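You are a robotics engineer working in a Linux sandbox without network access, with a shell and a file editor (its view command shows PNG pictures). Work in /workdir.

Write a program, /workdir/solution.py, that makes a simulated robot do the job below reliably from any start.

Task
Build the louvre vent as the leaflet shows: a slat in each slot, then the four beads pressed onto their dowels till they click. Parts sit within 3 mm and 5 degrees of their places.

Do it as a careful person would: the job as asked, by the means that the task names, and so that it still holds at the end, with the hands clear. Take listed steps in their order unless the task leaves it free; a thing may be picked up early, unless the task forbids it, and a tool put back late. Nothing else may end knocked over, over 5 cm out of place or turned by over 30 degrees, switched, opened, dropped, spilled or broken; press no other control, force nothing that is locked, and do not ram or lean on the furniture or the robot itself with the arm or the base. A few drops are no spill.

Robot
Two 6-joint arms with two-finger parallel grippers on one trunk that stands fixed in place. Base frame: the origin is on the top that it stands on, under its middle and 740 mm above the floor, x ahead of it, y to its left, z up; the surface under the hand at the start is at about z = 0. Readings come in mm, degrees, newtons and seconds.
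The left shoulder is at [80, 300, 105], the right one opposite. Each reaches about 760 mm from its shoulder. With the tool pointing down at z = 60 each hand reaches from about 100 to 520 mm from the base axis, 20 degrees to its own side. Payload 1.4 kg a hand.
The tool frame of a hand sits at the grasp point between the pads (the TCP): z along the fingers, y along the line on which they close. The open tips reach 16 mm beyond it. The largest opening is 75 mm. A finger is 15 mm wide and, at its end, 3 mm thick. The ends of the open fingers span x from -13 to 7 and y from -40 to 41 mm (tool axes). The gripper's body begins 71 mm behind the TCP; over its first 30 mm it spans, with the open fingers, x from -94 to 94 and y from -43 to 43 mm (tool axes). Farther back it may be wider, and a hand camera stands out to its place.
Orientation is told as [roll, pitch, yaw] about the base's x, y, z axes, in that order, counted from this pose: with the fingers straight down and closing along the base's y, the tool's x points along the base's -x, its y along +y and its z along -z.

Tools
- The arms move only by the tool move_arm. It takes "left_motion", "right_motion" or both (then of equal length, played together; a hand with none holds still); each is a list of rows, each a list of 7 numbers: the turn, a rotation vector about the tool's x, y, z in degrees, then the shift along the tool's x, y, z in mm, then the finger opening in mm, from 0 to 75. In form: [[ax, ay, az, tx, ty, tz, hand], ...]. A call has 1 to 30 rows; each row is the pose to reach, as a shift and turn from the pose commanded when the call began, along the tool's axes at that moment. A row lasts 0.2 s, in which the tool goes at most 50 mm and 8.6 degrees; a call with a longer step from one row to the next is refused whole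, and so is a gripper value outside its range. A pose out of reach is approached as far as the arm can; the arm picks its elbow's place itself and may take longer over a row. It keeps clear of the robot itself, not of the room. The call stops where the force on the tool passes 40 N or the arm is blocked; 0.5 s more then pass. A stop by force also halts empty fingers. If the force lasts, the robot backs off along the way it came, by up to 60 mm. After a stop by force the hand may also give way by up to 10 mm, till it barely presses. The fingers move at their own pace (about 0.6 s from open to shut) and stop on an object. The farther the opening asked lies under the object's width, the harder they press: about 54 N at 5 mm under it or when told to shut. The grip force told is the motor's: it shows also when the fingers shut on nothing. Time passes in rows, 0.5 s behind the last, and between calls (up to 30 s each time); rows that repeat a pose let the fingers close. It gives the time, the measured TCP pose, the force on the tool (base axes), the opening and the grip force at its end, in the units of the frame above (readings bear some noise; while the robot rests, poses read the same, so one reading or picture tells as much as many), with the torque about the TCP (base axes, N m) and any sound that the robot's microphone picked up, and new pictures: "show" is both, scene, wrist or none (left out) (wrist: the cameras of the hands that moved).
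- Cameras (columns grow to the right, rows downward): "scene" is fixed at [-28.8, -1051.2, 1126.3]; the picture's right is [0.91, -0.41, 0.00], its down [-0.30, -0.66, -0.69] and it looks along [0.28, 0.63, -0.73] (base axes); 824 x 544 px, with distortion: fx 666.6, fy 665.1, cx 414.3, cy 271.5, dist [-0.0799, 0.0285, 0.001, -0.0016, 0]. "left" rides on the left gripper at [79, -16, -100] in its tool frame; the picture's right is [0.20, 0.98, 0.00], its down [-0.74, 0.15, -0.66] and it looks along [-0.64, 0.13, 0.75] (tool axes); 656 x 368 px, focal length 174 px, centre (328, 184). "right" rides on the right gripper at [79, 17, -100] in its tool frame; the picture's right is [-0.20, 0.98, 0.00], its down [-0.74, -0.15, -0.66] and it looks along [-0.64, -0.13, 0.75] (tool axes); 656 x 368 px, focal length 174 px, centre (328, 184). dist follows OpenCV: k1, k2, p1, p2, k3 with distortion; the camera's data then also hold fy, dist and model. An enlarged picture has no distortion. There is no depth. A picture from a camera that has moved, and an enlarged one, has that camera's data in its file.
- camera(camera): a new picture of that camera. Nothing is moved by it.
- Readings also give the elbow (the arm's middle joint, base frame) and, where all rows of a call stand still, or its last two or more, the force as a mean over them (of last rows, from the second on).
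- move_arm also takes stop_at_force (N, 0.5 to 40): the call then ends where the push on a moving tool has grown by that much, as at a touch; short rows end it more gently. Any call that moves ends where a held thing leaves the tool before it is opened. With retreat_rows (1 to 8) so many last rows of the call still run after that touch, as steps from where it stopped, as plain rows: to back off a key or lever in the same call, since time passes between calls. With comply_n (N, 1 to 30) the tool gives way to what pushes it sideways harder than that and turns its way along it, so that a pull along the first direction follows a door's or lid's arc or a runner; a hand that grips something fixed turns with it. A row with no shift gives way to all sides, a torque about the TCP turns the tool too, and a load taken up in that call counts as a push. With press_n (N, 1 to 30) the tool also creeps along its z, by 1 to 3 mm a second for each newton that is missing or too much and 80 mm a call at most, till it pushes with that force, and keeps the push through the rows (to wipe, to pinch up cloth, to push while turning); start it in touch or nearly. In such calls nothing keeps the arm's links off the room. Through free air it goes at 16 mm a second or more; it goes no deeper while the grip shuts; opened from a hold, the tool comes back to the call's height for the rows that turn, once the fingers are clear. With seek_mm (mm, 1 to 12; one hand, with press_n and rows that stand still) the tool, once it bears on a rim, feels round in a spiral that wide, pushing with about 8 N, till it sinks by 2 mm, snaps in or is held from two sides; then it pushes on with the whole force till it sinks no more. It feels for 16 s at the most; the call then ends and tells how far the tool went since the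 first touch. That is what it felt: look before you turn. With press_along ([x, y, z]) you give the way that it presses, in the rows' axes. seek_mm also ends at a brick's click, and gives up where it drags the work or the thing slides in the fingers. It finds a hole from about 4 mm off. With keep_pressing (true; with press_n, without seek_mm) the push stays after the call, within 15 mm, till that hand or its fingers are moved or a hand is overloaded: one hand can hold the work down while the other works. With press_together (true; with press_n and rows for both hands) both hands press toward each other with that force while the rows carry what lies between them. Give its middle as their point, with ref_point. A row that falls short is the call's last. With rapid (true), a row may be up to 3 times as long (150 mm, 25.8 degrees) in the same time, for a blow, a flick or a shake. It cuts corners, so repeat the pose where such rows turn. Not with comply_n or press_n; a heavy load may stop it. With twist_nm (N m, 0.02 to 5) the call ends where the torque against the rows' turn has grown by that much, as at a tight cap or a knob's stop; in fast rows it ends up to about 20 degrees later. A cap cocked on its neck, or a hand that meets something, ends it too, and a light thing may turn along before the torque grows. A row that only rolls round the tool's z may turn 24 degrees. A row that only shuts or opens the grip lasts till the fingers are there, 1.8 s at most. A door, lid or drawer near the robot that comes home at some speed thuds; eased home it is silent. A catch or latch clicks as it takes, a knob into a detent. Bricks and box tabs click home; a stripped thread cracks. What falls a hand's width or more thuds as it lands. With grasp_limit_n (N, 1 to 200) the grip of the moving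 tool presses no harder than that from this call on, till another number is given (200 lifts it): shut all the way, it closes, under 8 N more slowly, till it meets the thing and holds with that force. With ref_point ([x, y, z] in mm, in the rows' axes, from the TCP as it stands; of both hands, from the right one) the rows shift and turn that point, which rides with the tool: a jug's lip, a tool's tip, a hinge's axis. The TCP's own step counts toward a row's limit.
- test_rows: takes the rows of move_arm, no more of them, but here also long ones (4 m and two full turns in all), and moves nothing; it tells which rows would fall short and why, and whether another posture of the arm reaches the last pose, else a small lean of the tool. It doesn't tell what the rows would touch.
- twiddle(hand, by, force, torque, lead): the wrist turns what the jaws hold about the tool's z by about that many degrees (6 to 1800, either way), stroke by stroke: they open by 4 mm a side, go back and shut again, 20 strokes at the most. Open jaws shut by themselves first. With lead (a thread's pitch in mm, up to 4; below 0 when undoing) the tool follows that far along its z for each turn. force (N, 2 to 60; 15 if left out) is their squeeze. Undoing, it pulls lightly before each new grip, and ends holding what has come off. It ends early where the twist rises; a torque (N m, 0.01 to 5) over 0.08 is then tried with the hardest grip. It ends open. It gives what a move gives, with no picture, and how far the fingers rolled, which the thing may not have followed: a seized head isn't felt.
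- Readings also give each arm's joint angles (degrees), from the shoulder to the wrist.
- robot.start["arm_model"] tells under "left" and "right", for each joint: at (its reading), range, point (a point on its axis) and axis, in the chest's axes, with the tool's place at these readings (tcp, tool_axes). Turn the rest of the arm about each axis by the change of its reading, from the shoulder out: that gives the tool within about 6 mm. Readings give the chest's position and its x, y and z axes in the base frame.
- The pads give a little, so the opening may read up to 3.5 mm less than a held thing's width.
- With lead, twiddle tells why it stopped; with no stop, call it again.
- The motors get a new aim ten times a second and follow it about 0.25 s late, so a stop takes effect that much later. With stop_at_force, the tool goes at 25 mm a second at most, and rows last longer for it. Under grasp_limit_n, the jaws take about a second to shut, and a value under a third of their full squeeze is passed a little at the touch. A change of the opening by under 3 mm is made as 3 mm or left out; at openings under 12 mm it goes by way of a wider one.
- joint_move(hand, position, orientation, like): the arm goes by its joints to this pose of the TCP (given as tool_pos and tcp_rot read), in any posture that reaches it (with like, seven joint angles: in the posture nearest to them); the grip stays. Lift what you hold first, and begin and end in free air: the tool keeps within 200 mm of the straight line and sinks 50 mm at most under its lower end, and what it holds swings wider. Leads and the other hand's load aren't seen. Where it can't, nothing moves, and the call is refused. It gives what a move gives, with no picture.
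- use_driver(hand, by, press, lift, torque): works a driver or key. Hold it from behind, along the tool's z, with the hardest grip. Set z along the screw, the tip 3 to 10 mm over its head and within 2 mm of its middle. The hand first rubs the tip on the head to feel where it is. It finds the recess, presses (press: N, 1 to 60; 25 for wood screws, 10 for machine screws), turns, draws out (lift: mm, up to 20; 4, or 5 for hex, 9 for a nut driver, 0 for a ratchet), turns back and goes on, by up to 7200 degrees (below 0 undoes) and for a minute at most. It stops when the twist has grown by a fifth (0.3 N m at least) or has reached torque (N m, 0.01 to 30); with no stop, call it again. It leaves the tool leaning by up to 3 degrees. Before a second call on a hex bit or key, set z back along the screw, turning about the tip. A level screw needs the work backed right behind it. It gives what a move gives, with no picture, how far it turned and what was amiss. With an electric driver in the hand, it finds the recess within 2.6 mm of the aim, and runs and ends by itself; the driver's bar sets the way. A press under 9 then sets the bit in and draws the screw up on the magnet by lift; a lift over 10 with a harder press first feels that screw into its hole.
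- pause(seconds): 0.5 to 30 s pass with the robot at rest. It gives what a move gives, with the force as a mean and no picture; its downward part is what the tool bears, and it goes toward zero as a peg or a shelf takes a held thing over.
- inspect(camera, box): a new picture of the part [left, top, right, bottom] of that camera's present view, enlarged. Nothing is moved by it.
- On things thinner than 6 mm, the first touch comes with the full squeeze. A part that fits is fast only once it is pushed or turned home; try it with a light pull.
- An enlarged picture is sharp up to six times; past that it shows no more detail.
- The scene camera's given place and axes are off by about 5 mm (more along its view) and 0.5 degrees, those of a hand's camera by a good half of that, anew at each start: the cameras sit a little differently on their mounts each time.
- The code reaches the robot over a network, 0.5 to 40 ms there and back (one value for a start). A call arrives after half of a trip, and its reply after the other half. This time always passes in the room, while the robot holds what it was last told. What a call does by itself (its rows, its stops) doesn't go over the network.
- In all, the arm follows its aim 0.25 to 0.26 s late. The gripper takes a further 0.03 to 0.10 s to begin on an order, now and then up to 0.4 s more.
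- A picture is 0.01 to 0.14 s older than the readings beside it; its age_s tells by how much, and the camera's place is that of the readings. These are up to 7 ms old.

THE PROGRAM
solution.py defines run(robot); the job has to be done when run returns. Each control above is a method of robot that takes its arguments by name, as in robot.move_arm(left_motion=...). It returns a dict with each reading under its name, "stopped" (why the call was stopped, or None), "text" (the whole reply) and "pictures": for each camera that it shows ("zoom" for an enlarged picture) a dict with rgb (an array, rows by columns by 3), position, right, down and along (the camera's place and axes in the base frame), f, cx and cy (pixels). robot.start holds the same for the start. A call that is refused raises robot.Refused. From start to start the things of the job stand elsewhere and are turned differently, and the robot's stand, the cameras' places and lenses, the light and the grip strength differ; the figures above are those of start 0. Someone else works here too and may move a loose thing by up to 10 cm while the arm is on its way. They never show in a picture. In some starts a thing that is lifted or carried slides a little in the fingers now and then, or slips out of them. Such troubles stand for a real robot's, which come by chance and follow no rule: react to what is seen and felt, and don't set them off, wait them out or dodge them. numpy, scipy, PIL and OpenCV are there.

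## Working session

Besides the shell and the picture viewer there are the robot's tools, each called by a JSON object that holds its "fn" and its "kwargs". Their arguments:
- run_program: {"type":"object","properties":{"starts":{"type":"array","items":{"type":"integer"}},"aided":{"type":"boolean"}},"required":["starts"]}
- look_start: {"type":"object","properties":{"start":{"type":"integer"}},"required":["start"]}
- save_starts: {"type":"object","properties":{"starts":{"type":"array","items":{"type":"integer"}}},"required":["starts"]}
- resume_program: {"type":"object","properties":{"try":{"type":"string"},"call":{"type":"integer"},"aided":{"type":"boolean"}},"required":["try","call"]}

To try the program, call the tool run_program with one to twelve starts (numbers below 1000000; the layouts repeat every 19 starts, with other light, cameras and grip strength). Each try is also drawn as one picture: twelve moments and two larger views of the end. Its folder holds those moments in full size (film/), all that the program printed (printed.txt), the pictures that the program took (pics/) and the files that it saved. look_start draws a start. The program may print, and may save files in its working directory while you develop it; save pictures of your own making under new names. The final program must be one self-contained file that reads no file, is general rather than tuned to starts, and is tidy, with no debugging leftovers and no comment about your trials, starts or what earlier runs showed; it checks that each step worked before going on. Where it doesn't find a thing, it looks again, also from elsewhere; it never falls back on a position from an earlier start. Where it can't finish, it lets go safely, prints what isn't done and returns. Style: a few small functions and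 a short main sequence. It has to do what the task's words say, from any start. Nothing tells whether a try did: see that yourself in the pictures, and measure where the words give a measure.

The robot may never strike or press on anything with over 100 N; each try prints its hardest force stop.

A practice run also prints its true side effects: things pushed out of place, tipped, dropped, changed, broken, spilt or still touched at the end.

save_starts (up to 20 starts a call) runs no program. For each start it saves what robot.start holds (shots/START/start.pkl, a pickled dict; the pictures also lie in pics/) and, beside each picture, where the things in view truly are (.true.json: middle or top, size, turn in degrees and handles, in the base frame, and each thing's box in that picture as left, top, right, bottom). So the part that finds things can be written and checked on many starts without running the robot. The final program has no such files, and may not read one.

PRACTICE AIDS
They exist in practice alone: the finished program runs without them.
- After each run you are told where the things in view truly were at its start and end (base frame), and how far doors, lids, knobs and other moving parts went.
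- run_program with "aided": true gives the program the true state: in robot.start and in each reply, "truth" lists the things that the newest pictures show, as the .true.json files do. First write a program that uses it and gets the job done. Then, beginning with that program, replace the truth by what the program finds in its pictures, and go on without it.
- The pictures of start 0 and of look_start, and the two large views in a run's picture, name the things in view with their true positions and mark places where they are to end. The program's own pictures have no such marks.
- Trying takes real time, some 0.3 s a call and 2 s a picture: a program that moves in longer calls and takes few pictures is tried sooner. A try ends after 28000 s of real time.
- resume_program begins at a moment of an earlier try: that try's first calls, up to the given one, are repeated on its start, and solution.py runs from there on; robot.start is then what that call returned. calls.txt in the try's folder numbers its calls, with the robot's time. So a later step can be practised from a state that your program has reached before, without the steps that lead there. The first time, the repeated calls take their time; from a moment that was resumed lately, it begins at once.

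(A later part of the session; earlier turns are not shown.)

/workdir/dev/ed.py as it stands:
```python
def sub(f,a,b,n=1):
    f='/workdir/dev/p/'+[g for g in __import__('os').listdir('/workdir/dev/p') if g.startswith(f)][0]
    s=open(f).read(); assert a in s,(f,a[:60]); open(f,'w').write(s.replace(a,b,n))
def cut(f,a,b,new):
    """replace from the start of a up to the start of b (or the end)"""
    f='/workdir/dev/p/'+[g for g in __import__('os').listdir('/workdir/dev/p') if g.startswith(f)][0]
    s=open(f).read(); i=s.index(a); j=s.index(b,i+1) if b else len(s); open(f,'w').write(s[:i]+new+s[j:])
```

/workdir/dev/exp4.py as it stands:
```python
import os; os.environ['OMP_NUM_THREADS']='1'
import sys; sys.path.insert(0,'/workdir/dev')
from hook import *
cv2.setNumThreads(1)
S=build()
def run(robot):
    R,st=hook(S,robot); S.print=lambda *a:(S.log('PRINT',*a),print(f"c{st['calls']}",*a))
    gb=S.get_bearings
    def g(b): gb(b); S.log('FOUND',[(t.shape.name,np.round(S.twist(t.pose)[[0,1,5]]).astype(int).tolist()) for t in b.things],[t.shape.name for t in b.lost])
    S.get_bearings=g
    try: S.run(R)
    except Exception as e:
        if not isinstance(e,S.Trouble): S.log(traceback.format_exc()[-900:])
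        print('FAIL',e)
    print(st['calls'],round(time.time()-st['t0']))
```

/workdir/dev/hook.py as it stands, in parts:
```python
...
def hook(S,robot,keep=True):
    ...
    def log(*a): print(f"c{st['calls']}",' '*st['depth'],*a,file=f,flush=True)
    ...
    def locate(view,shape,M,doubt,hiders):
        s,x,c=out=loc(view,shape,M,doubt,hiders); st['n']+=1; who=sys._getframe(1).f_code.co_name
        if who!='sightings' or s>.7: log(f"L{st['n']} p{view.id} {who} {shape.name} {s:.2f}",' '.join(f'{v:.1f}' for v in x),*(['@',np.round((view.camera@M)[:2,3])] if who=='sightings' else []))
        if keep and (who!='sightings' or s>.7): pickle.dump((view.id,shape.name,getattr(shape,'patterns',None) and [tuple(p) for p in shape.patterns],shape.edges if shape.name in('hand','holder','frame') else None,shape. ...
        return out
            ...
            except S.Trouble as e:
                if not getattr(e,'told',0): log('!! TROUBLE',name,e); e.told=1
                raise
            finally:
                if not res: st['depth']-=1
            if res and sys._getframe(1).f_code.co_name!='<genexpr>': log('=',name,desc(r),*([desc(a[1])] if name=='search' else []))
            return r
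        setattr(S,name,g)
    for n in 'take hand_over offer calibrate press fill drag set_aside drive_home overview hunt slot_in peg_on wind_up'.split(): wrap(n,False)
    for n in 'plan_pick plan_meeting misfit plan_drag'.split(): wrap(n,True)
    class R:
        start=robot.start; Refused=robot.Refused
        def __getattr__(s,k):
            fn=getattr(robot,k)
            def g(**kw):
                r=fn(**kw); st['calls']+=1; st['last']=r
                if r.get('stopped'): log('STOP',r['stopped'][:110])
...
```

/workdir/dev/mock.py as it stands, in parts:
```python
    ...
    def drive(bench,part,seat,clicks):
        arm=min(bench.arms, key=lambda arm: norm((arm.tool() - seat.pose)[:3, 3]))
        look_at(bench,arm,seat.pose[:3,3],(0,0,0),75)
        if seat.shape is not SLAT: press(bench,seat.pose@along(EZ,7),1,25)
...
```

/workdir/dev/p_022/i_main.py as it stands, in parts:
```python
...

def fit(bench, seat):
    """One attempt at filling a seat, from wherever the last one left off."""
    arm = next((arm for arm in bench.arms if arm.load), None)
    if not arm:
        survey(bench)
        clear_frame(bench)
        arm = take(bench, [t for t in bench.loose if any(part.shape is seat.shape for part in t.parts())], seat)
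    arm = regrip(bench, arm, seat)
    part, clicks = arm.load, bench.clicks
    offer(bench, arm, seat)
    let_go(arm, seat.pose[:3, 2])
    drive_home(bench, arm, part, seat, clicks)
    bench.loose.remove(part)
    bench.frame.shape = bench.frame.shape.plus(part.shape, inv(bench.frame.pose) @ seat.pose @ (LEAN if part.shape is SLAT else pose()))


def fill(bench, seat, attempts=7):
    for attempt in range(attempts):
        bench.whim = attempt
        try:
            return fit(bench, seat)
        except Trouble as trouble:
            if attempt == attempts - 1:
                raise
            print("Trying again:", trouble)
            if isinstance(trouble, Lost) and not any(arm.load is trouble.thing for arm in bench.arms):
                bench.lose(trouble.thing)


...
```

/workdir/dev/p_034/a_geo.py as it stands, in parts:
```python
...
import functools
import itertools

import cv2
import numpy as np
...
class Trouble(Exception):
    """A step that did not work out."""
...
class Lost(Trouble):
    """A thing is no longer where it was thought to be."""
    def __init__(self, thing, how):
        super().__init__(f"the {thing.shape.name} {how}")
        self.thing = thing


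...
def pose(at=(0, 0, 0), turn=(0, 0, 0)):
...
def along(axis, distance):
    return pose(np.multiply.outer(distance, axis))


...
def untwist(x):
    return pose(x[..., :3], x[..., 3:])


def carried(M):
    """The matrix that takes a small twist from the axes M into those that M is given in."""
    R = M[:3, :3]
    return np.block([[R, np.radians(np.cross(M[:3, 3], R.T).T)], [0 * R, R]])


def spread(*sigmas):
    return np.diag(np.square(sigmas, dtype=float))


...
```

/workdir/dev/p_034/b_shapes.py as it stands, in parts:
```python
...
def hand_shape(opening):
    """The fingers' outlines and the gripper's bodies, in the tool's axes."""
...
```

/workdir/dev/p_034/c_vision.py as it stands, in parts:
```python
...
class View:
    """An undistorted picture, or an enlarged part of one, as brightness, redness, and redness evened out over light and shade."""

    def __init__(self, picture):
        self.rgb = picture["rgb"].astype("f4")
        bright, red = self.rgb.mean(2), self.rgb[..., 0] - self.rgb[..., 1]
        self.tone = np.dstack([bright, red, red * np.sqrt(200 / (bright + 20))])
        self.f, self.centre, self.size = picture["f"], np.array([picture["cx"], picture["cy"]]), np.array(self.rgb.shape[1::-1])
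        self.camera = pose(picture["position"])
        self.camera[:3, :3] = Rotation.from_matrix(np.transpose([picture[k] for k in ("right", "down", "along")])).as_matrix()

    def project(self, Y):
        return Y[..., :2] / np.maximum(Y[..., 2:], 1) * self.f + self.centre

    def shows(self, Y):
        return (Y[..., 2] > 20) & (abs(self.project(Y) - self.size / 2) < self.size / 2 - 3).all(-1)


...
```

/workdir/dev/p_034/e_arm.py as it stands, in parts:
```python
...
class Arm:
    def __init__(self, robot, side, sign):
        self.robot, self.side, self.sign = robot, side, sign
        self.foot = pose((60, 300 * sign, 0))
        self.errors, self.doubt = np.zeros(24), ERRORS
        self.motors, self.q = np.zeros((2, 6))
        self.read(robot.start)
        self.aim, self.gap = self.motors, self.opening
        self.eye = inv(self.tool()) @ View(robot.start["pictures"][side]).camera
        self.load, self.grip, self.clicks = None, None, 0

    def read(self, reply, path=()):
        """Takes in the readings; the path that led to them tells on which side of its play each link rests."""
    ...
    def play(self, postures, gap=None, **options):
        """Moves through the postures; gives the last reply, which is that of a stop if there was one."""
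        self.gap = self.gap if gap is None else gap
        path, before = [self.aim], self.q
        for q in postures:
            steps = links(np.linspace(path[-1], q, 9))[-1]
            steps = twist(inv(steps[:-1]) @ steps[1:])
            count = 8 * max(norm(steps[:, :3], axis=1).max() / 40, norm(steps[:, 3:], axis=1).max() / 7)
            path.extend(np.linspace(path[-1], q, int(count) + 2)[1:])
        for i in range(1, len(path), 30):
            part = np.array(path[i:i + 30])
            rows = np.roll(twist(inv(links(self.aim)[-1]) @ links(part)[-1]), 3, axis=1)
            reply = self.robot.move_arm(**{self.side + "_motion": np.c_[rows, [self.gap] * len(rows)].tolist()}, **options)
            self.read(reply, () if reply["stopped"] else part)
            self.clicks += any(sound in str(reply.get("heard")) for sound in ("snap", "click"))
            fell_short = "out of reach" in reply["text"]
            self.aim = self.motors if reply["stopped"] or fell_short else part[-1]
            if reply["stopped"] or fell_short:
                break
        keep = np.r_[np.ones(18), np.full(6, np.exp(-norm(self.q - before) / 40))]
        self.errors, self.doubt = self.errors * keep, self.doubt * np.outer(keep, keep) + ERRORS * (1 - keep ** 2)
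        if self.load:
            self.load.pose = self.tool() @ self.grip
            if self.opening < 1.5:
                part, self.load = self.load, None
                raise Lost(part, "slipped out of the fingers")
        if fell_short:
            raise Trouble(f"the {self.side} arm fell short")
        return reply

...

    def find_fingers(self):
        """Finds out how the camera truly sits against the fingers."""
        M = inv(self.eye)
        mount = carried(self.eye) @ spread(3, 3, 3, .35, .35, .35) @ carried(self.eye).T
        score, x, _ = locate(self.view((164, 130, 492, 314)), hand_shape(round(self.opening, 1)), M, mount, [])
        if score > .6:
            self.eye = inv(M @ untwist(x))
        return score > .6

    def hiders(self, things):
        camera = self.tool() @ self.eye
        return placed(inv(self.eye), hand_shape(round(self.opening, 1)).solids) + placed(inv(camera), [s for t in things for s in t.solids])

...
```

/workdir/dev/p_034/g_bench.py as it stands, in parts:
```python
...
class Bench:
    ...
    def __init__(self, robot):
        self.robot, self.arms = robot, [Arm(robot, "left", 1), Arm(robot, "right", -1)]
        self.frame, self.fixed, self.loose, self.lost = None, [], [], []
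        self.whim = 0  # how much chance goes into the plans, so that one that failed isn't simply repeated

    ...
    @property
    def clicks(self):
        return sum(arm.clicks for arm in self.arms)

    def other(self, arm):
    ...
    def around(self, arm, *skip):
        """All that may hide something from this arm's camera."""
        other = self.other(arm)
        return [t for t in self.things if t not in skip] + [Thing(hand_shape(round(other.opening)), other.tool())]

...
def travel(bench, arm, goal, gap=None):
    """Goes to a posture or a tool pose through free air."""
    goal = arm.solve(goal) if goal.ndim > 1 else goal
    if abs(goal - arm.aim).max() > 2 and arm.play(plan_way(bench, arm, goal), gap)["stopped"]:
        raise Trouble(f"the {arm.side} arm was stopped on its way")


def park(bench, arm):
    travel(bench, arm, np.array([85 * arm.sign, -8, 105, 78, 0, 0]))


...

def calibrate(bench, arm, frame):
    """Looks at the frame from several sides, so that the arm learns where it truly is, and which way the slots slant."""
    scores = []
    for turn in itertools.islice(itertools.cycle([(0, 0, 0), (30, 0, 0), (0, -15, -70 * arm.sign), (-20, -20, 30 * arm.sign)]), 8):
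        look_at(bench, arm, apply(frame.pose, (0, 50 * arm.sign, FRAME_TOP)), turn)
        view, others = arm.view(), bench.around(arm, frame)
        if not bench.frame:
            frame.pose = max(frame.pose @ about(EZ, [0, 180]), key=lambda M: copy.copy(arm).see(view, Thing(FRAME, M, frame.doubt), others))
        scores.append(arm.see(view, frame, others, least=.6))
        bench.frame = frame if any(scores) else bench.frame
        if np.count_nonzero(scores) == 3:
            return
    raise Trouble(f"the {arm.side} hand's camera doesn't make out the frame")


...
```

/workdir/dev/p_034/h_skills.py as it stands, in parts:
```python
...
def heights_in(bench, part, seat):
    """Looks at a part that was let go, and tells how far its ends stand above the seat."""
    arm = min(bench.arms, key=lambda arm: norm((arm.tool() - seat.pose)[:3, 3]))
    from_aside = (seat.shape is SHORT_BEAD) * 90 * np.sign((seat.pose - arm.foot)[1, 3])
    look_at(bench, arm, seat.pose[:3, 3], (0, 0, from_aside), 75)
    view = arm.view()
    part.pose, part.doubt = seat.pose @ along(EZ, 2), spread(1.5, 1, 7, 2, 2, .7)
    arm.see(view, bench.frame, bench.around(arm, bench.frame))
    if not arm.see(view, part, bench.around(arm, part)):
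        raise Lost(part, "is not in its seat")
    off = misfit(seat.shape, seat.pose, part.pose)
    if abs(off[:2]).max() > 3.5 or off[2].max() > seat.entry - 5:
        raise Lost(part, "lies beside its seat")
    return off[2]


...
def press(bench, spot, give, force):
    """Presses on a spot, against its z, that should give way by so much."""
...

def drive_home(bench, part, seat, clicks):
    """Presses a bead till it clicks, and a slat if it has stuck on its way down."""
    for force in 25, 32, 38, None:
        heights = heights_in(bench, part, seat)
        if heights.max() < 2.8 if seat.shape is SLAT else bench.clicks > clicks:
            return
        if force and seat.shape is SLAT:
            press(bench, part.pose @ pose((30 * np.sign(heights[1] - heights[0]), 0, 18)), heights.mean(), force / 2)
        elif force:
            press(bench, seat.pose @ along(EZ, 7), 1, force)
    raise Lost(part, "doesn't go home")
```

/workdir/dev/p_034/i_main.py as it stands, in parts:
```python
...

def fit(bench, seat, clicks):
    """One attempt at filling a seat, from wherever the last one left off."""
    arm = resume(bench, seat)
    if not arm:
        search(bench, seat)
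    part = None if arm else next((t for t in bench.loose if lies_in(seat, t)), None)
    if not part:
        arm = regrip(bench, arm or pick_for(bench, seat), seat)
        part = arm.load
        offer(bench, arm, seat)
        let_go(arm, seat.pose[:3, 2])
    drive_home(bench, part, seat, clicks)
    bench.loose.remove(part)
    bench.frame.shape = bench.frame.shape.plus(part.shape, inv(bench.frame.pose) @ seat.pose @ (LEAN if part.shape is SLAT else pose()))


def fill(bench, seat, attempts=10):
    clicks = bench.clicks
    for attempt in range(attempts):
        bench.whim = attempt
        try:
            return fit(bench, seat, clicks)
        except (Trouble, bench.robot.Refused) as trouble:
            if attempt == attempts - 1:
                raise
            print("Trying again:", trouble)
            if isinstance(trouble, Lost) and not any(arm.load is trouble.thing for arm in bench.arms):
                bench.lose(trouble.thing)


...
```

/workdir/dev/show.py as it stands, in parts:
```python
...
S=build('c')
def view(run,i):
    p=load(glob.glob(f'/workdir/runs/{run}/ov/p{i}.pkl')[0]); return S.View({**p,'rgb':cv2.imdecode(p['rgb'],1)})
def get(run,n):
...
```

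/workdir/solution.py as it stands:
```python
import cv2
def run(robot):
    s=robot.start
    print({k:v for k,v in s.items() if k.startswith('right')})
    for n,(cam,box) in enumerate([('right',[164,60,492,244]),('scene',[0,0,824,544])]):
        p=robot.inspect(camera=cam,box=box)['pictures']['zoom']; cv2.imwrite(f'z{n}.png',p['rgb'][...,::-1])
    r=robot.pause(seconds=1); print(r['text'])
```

```bash
cd /workdir/dev; cat t33.py; echo ------; cat t34.py; echo -----; cat mock.py; cat ed.py
```

```text
"""Scores of true and false survey candidates."""
from feas import *
cv2.setNumThreads(1)
@functools.lru_cache(4)
def pic(run,i):
    p=load(f'/workdir/runs/{run}/ov/p{i}.pkl'); v=View({**p,'rgb':cv2.imdecode(p['rgb'],1)})
    if G: v.tone[...,1]*=(float(os.environ.get('B',120))/(cv2.GaussianBlur(v.tone[...,0],(0,0),.1)+20))**G
    return v
G=float(os.environ.get('G',0))
C=load('/tmp/s1.pkl')+load('/tmp/s2.pkl'); names=sys.argv[2].split(','); out=[]
SH=dict(h5=Holder(5).shape,h4=Holder(4).shape,long=LONG_BEAD,short=SHORT_BEAD)
for run,k,name,cam,M,rest,hiders,j,d in C:
    if name not in names: continue
    v=pic(run,k); own=carried(inv(rest)); doubt=own@spread(3,3,2.6,.4,.4,1.5)@own.T
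    s,x,_=locate(v,SH[name],inv(cam)@M@rest,doubt,hiders)
    M2=M@untwist(inv(own)@x*(1,1,0,0,0,1))@rest; Y=apply(inv(cam)@M2,SH[name].edges['at'])
    out.append((run,k,name,j,d,s,v.shows(Y).mean()*min(1,1.6*(first_hit(Y,hiders)>1).mean()),v.size[0]>700,M2))
pickle.dump(out,open(sys.argv[1],'wb'))
------
from dbg import *
for f in sys.argv[1:]:
    O=load(f); print(f)
    for name in sorted({o[2] for o in O}):
        for scene in (1,0):
            best={}
            for o in O:
                if o[2]==name and o[7]==scene and o[4]<15 and o[6]>.9: best[o[0],o[1],o[3]]=max(best.get((o[0],o[1],o[3]),0),o[5]*o[6])
            F=np.sort([o[5]*o[6] for o in O if o[2]==name and o[7]==scene and o[4]>30])[::-1]
            print(' ',name,'scene' if scene else 'hand ',len(best),'true',np.quantile(list(best.values()),[0,.05,.1,.25,.5,.9]),'false',len(F),F[[0,1,2,4,8,16]])
-----
"""Kinematic dry run of the planners on true or random layouts."""
from feas import *
import feas
def dry(b,verbose=False):
    st=dict(n=0,ho=0,msgs=[],cost=[])
    def play(self,postures,gap=None,**o):
        self.gap=self.gap if gap is None else gap; self.q=self.aim=self.motors=np.array(postures[-1]); st['n']+=1
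        self.opening=self.gap if self.gap else (self.width if hasattr(self,'width') else 0)
        if self.load: self.load.pose=self.tool()@self.grip
        return dict(stopped=None)
    S.FRICTION=S.PLAY=np.zeros(6); S.Arm.play=play; S.Arm.view=lambda *a:None; S.Arm.see=lambda *a,**k:1; S.Arm.see_load=lambda *a:True
    if not hasattr(S,'_ci'): S._ci,S._ho=S.close_in,S.hand_over
    def close_in(bench,arm,source,part,grip): arm.width=width_in(part.shape,grip); S._ci(bench,arm,source,part,grip)
    def ho(*a): st['ho']+=1; return S._ho(*a)
    def dh(arm,seat): arm.slide(hand_at(seat,arm.grip,*seat.stages[-1])); st['cost'].append((arm.side[0],int(round(np.degrees(np.arcsin(arm.grip[0,2])))),int(round(-arm.grip[0,3])))); return True
    def drive(bench,part,seat,clicks):
        arm=min(bench.arms, key=lambda arm: norm((arm.tool() - seat.pose)[:3, 3]))
        look_at(bench,arm,seat.pose[:3,3],(0,0,0),75)
        if seat.shape is not SLAT: press(bench,seat.pose@along(EZ,7),1,25)
    S.close_in,S.hand_over,S.drops_home,S.drive_home=close_in,ho,dh,drive
    S.print=lambda *a: st['msgs'].append(' '.join(map(str,a)))
    for a in b.arms: a.opening=a.gap=50; a.__dict__.pop('width',0)
    k=-1
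    try:
        for k,seat in enumerate(seats_in(b.frame.pose)): fill(b,seat)
        k=13
    except Trouble as e: st['msgs'].append('FAILED '+str(e))
    wind_up(b)
    return k,st
def shuffle(b,rng,d=100):
    for t in b.loose:
        for _ in range(50):
            if (abs(apply(inv(b.frame.pose),t.pose[:3,3]))<(65,165,30)).all(): break
            u=rng.normal(size=2); M=pose((*(u/norm(u)*rng.uniform(0,d)),0))@t.pose@about(EZ,rng.uniform(-20,20)); P=apply(M,t.shape.edges['at'][::3])
            if clearance(P,FIXTURES[1:]+[s for o in b.things if o is not t for s in o.solids])>25 and P[:,0].min()>100 and P[:,0].max()<690 and min(norm(M[:2,3]-(60,300)),norm(M[:2,3]-(60,-300)))<545: t.pose=M; break
if __name__=='__main__':
    for i in map(int,sys.argv[1:]):
        t0=time.time(); rng=np.random.default_rng(i); b=world(i,rng)
        if i>=19: shuffle(b,rng)
        k,st=dry(b); c=collections.Counter(st['cost'])
        print(i,k,'ho',st['ho'],f'{time.time()-t0:.0f}s',dict(c),dict(collections.Counter(st['msgs'])),[(t.shape.name,twist(t.pose)[[0,1,5]].round().tolist()) for t in b.loose if t.parts()] if k<13 else '',flush=True)
def sub(f,a,b,n=1):
    f='/workdir/dev/p/'+[g for g in __import__('os').listdir('/workdir/dev/p') if g.startswith(f)][0]
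    s=open(f).read(); assert a in s,(f,a[:60]); open(f,'w').write(s.replace(a,b,n))
def cut(f,a,b,new):
    """replace from the start of a up to the start of b (or the end)"""
    f='/workdir/dev/p/'+[g for g in __import__('os').listdir('/workdir/dev/p') if g.startswith(f)][0]
    s=open(f).read(); i=s.index(a); j=s.index(b,i+1) if b else len(s); open(f,'w').write(s[:i]+new+s[j:])
```

```bash
cd /workdir/dev; ls -la /tmp/s1.pkl /tmp/s2.pkl; cat > /tmp/e.py <<'EOF'
from ed import *
sub('c','''    """An undistorted picture, or an enlarged part of one, as brightness, redness, and redness evened out over light and shade."""''','''    """An undistorted picture, or an enlarged part of one, in three tones: brightness, red against green,
    and red against blue, evened out over light and shade."""''')
sub('c','''        self.rgb = picture["rgb"].astype("f4")
        bright, red = self.rgb.mean(2), self.rgb[..., 0] - self.rgb[..., 1]
        self.tone = np.dstack([bright, red, red * np.sqrt(200 / (bright + 20))])
''','''        self.rgb = picture["rgb"].astype("f4")
        (red, green, blue), bright = self.rgb.transpose(2, 0, 1), self.rgb.mean(2)
        self.tone = np.dstack([bright, red - green, (red - blue) * np.sqrt(85 / (bright + 20))])
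''')
EOF
(OMP_NUM_THREADS=1 timeout 550 python3 t33.py /tmp/o_rg.pkl long,short &) ; sleep 8; PYTHONPATH=.:$PYTHONPATH python3 /tmp/e.py; time OMP_NUM_THREADS=1 timeout 540 python3 t33.py /tmp/o_rb.pkl long,short; sleep 5; python3 t34.py /tmp/o_rg.pkl /tmp/o_rb.pkl
```

```text
-rw-r--r-- 1 agent agent 2309824 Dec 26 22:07 /tmp/s1.pkl
-rw-r--r-- 1 agent agent 3212132 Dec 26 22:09 /tmp/s2.pkl
/tmp/o_rg.pkl
  long scene 39 true [0.34 0.47 0.76 0.87 0.9  0.92] false 79 [0.71 0.66 0.58 0.57 0.5  0.46]
  long hand  158 true [0.35 0.5  0.56 0.65 0.77 0.91] false 465 [0.93 0.9  0.79 0.75 0.68 0.63]
  short scene 40 true [0.53 0.7  0.76 0.81 0.84 0.89] false 61 [0.76 0.51 0.4  0.38 0.36 0.2 ]
  short hand  157 true [0.04 0.13 0.32 0.56 0.72 0.89] false 494 [0.88 0.87 0.77 0.47 0.42 0.4 ]
/tmp/o_rb.pkl
  long scene 39 true [0.34 0.47 0.75 0.87 0.89 0.91] false 79 [0.71 0.58 0.58 0.55 0.49 0.45]
  long hand  158 true [0.16 0.5  0.56 0.65 0.74 0.9 ] false 465 [0.93 0.89 0.75 0.75 0.67 0.6 ]
  short scene 40 true [0.5  0.68 0.71 0.8  0.85 0.89] false 61 [0.75 0.51 0.4  0.37 0.34 0.19]
  short hand  157 true [0.   0.11 0.28 0.51 0.67 0.87] false 494 [0.86 0.81 0.71 0.38 0.37 0.34]
real	3m38.973s
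user	3m28.078s
sys	0m9.375s
```

```bash
cd /workdir/dev; cat > /tmp/e.py <<'EOF'
from ed import *
sub('c','''in three tones: brightness, red against green,
    and red against blue, evened out over light and shade."""''','''in three tones: brightness, red against green,
    and red against green and blue, evened out over light and shade."""''')
sub('c','(red - blue) * np.sqrt(85 / (bright + 20))','(red - (green + blue) / 2) * np.sqrt(170 / (bright + 20))')
EOF
PYTHONPATH=.:$PYTHONPATH python3 /tmp/e.py; (OMP_NUM_THREADS=1 timeout 540 python3 t33.py /tmp/o_mixl.pkl long &); time OMP_NUM_THREADS=1 timeout 540 python3 t33.py /tmp/o_mixs.pkl short; sleep 25; python3 t34.py /tmp/o_mixl.pkl /tmp/o_mixs.pkl
```

```text
/tmp/o_mixl.pkl
  long scene 39 true [0.36 0.51 0.76 0.87 0.89 0.92] false 79 [0.71 0.58 0.58 0.55 0.5  0.46]
  long hand  158 true [0.25 0.52 0.56 0.65 0.76 0.91] false 465 [0.93 0.88 0.79 0.75 0.67 0.61]
/tmp/o_mixs.pkl
  short scene 40 true [0.51 0.68 0.72 0.81 0.84 0.89] false 61 [0.76 0.51 0.42 0.39 0.34 0.2 ]
  short hand  157 true [0.   0.12 0.28 0.53 0.7  0.88] false 494 [0.87 0.84 0.75 0.48 0.41 0.38]
real	1m34.114s
user	1m28.498s
sys	0m4.564s
```

```bash
cd /workdir/dev; cat > /tmp/e.py <<'EOF'
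from ed import *
sub('a','import itertools\n','import itertools\nimport re\n')
sub('e','''    def __init__(self, robot, side, sign):
        self.robot, self.side, self.sign = robot, side, sign
''','''    def __init__(self, robot, side, sign, sounds):
        self.robot, self.side, self.sign, self.sounds = robot, side, sign, sounds
''')
sub('e','self.load, self.grip, self.clicks = None, None, 0','self.load, self.grip = None, None')
sub('e','''self.clicks += any(sound in str(reply.get("heard")) for sound in ("snap", "click"))''','''self.sounds += re.findall("snap|click|pop", str(reply.get("heard")))''')
cut('e','    def find_fingers(self):','    def hiders(','')
sub('g','''        self.robot, self.arms = robot, [Arm(robot, "left", 1), Arm(robot, "right", -1)]
''','''        self.robot, self.sounds = robot, []
        self.arms = [Arm(robot, "left", 1, self.sounds), Arm(robot, "right", -1, self.sounds)]
''')
sub('g','''    def clicks(self):
        return sum(arm.clicks for arm in self.arms)
''','''    def clicked(self):
        """Whether the part being fitted has clicked in, and hasn't popped out since."""
        return bool(self.sounds) and self.sounds[-1] != "pop"
''')
sub('g','''def park(bench, arm):
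    travel(bench, arm, np.array([85 * arm.sign, -8, 105, 78, 0, 0]))
''','''def park(bench, arm, heading=85):
    travel(bench, arm, np.array([heading * arm.sign, -8, 105, 78, 0, 0]))
''')
sub('g','def calibrate(bench, arm, frame):','''def find_fingers(bench, arm):
    """Finds out how a hand's camera truly sits against its fingers, with another background if they don't show clearly."""
    M, mount, fits = inv(arm.eye), carried(arm.eye) @ spread(6, 6, 6, .5, .5, .5) @ carried(arm.eye).T, []
    for heading in 85, 55, 25, 70, 40:
        park(bench, arm, heading)
        fits.append(locate(arm.view((164, 130, 492, 314)), hand_shape(round(arm.opening, 1)), M, mount, []))
        score, x, _ = max(fits, key=lambda fit: fit[0])
        if score > .85 - .05 * len(fits):
            arm.eye = inv(M @ untwist(x))
            return
    raise Trouble(f"the {arm.side} hand's camera doesn't make out its fingers")


def calibrate(bench, arm, frame):''')
sub('g','''        park(bench, arm)
        any(arm.find_fingers() for _ in range(2))
''','''        find_fingers(bench, arm)
''')
sub('h','''    if not arm.see(view, part, bench.around(arm, part)):
        raise Lost(part, "is not in its seat")''','''    if not arm.see(view, part, bench.around(arm, part), least=.45 if seat.shape is SLAT else .3):
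        raise Lost(part, "is not in its seat")''')
cut('h','def drive_home(',None,'''def sink_slat(bench, part, seat):
    """Sees that a slat has gone right down, and presses it if it has stuck on its way."""
    for force in 12.5, 16, 19, None:
        heights = heights_in(bench, part, seat)
        if heights.max() < 2.8:
            return True
        if force:
            press(bench, part.pose @ pose((30 * np.sign(heights[1] - heights[0]), 0, 18)), heights.mean(), force)


def click_bead(bench, part, seat):
    """Sees that a bead lies on its dowels, and presses it till it clicks."""
    for force in 25, 32, 38:
        if not bench.clicked:
            heights_in(bench, part, seat)
            press(bench, seat.pose @ along(EZ, 7), 1, force)
    return bench.clicked
''')
sub('i','def fit(bench, seat, clicks):','def fit(bench, seat):')
sub('i','''    drive_home(bench, part, seat, clicks)
''','''    if not (sink_slat if seat.shape is SLAT else click_bead)(bench, part, seat):
        raise Lost(part, "doesn't go home")
''')
sub('i','    clicks = bench.clicks\n','    bench.sounds.clear()\n')
sub('i','return fit(bench, seat, clicks)','return fit(bench, seat)')
s=open('hook.py').read().replace('drive_home overview','sink_slat click_bead overview'); open('hook.py','w').write(s)
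s=open('mock.py').read().replace('def drive(bench,part,seat,clicks):','def drive(bench,part,seat):').replace("press(bench,seat.pose@along(EZ,7),1,25)\n","press(bench,seat.pose@along(EZ,7),1,25)\n        return True\n").replace('S.drive_home=close_in,ho,dh,drive','S.sink_slat,S.click_bead=close_in,ho,dh,drive,drive'); open('mock.py','w').write(s)
EOF
PYTHONPATH=.:$PYTHONPATH python3 /tmp/e.py; cat feas.py | head -40; python3 mock.py 5 18
cat > t40.py <<'EOF'
from show import *
runs=[r for r in sorted(glob.glob('/workdir/runs/0[23][0-9]_start*')) if os.path.exists(r+'/log.txt')]
A=[]
for r in runs:
    run=os.path.basename(r)
    for n in (1,2):
        v,sh,M,doubt,hid,(s,x,c)=get(run,n); eye=np.linalg.inv(M)
        mount=S.carried(eye)@S.spread(6,6,6,.5,.5,.5)@S.carried(eye).T
        a=S.locate(v,sh,M,mount,hid); A.append((s,a[0],*(a[1]-x)))
        if a[0]<.8 or abs(a[1]-x).max()>1: print(run,n,f'{s:.2f} {a[0]:.2f}',x,a[1])
A=np.array(A); print(len(A),A.mean(0),A.std(0))
EOF
python3 t40.py
```

```text
import os; os.environ['OMP_NUM_THREADS']='1'
from dbg import *
import truth
S=build(); globals().update({k:v for k,v in S.__dict__.items() if not k.startswith('__')})
class Rb: start=load('/workdir/shots/0/start.pkl'); Refused=KeyError
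def world(i,rng=None):
    b=Bench(Rb); th=truth.things(i); P=lambda t,z=0: pose((t[0],t[1],z),(0,0,t[2]))
    for a in b.arms:
        a.q=a.aim=np.array([85.*a.sign,-8,105,78,0,0])
        if rng: a.errors=np.r_[np.zeros(6),rng.normal(size=6)*1.8,rng.normal(size=6)*3,np.zeros(6)]
    b.frame=Thing(FRAME,P(th['frame'][0])); b.fixed=[b.frame,Thing(LEAFLET,P(th['leaflet'][0]))]
    for n in (5,4):
        for t in th.get(f'holder{n}',[]): h=Holder(n); h.pose=P(t); b.loose.append(h)
    for n,sh in (('long bead',LONG_BEAD),('short bead',SHORT_BEAD)):
        b.loose+=[Thing(sh,P(t,6)) for t in th.get(n,[])]
    return b
if __name__=='__main__':
    rng=np.random.default_rng(1); N=8
    for i in map(int,sys.argv[1:]):
        R=[]
        for k in range(N):
            b=world(i,rng); parts=[p for t in b.loose for p in t.parts()]
            R.append([min(picking(b,a,p).min() for a in b.arms) for p in parts])
        R=np.array(R)
        print(i,len(parts),[(p.shape.name,p.pose[:2,3].round().tolist(),int(np.isinf(r).sum()),round(np.median(r),1)) for p,r in zip(parts,R.T) if np.isinf(r).any() or np.median(r)>3],flush=True)
5 13 ho 3 33s {('r', -20, -2): 1, ('r', -10, -1): 4, ('r', 0, 0): 4} {} 
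18 13 ho 4 39s {('r', 0, 0): 8, ('r', 10, 1): 1} {} 
026_start60 2 0.76 0.76 [ 0.2   1.92  0.15 -0.12  0.03 -0.01] [ 0.19  1.93  0.17 -0.12  0.04  0.02]
030_start69 1 0.87 0.90 [-2.05 -0.65  3.88 -0.04  0.06  0.08] [-2.44 -0.55  5.11 -0.03  0.28  0.08]
030_start79 2 0.69 0.69 [ 2.46 -0.25 -2.93  0.04  0.16  0.02] [ 2.66 -0.19 -3.5   0.02  0.13  0.02]
030_start84 1 0.83 0.89 [-6.4  -0.2   2.27  0.04 -0.13  0.05] [-6.97 -0.09  3.85  0.08  0.12  0.02]
034_start98 2 0.45 0.74 [ 1.05 -2.42  0.98 -0.01  0.11  0.07] [ 5.59 -1.21 -9.63  0.    0.19  0.05]
96 [ 0.85  0.86  0.05  0.02 -0.09  0.    0.03 -0.  ] [0.05 0.03 0.48 0.13 1.14 0.02 0.06 0.03]
```

```bash
cd /workdir; echo "exec(open('/workdir/dev/exp4.py').read())" > solution.py; rm -rf dev/p_036; cp -r dev/p dev/p_036; df -h /workdir | tail -1
```

```text
/dev/vda        252G   15G   67G  19% /
```

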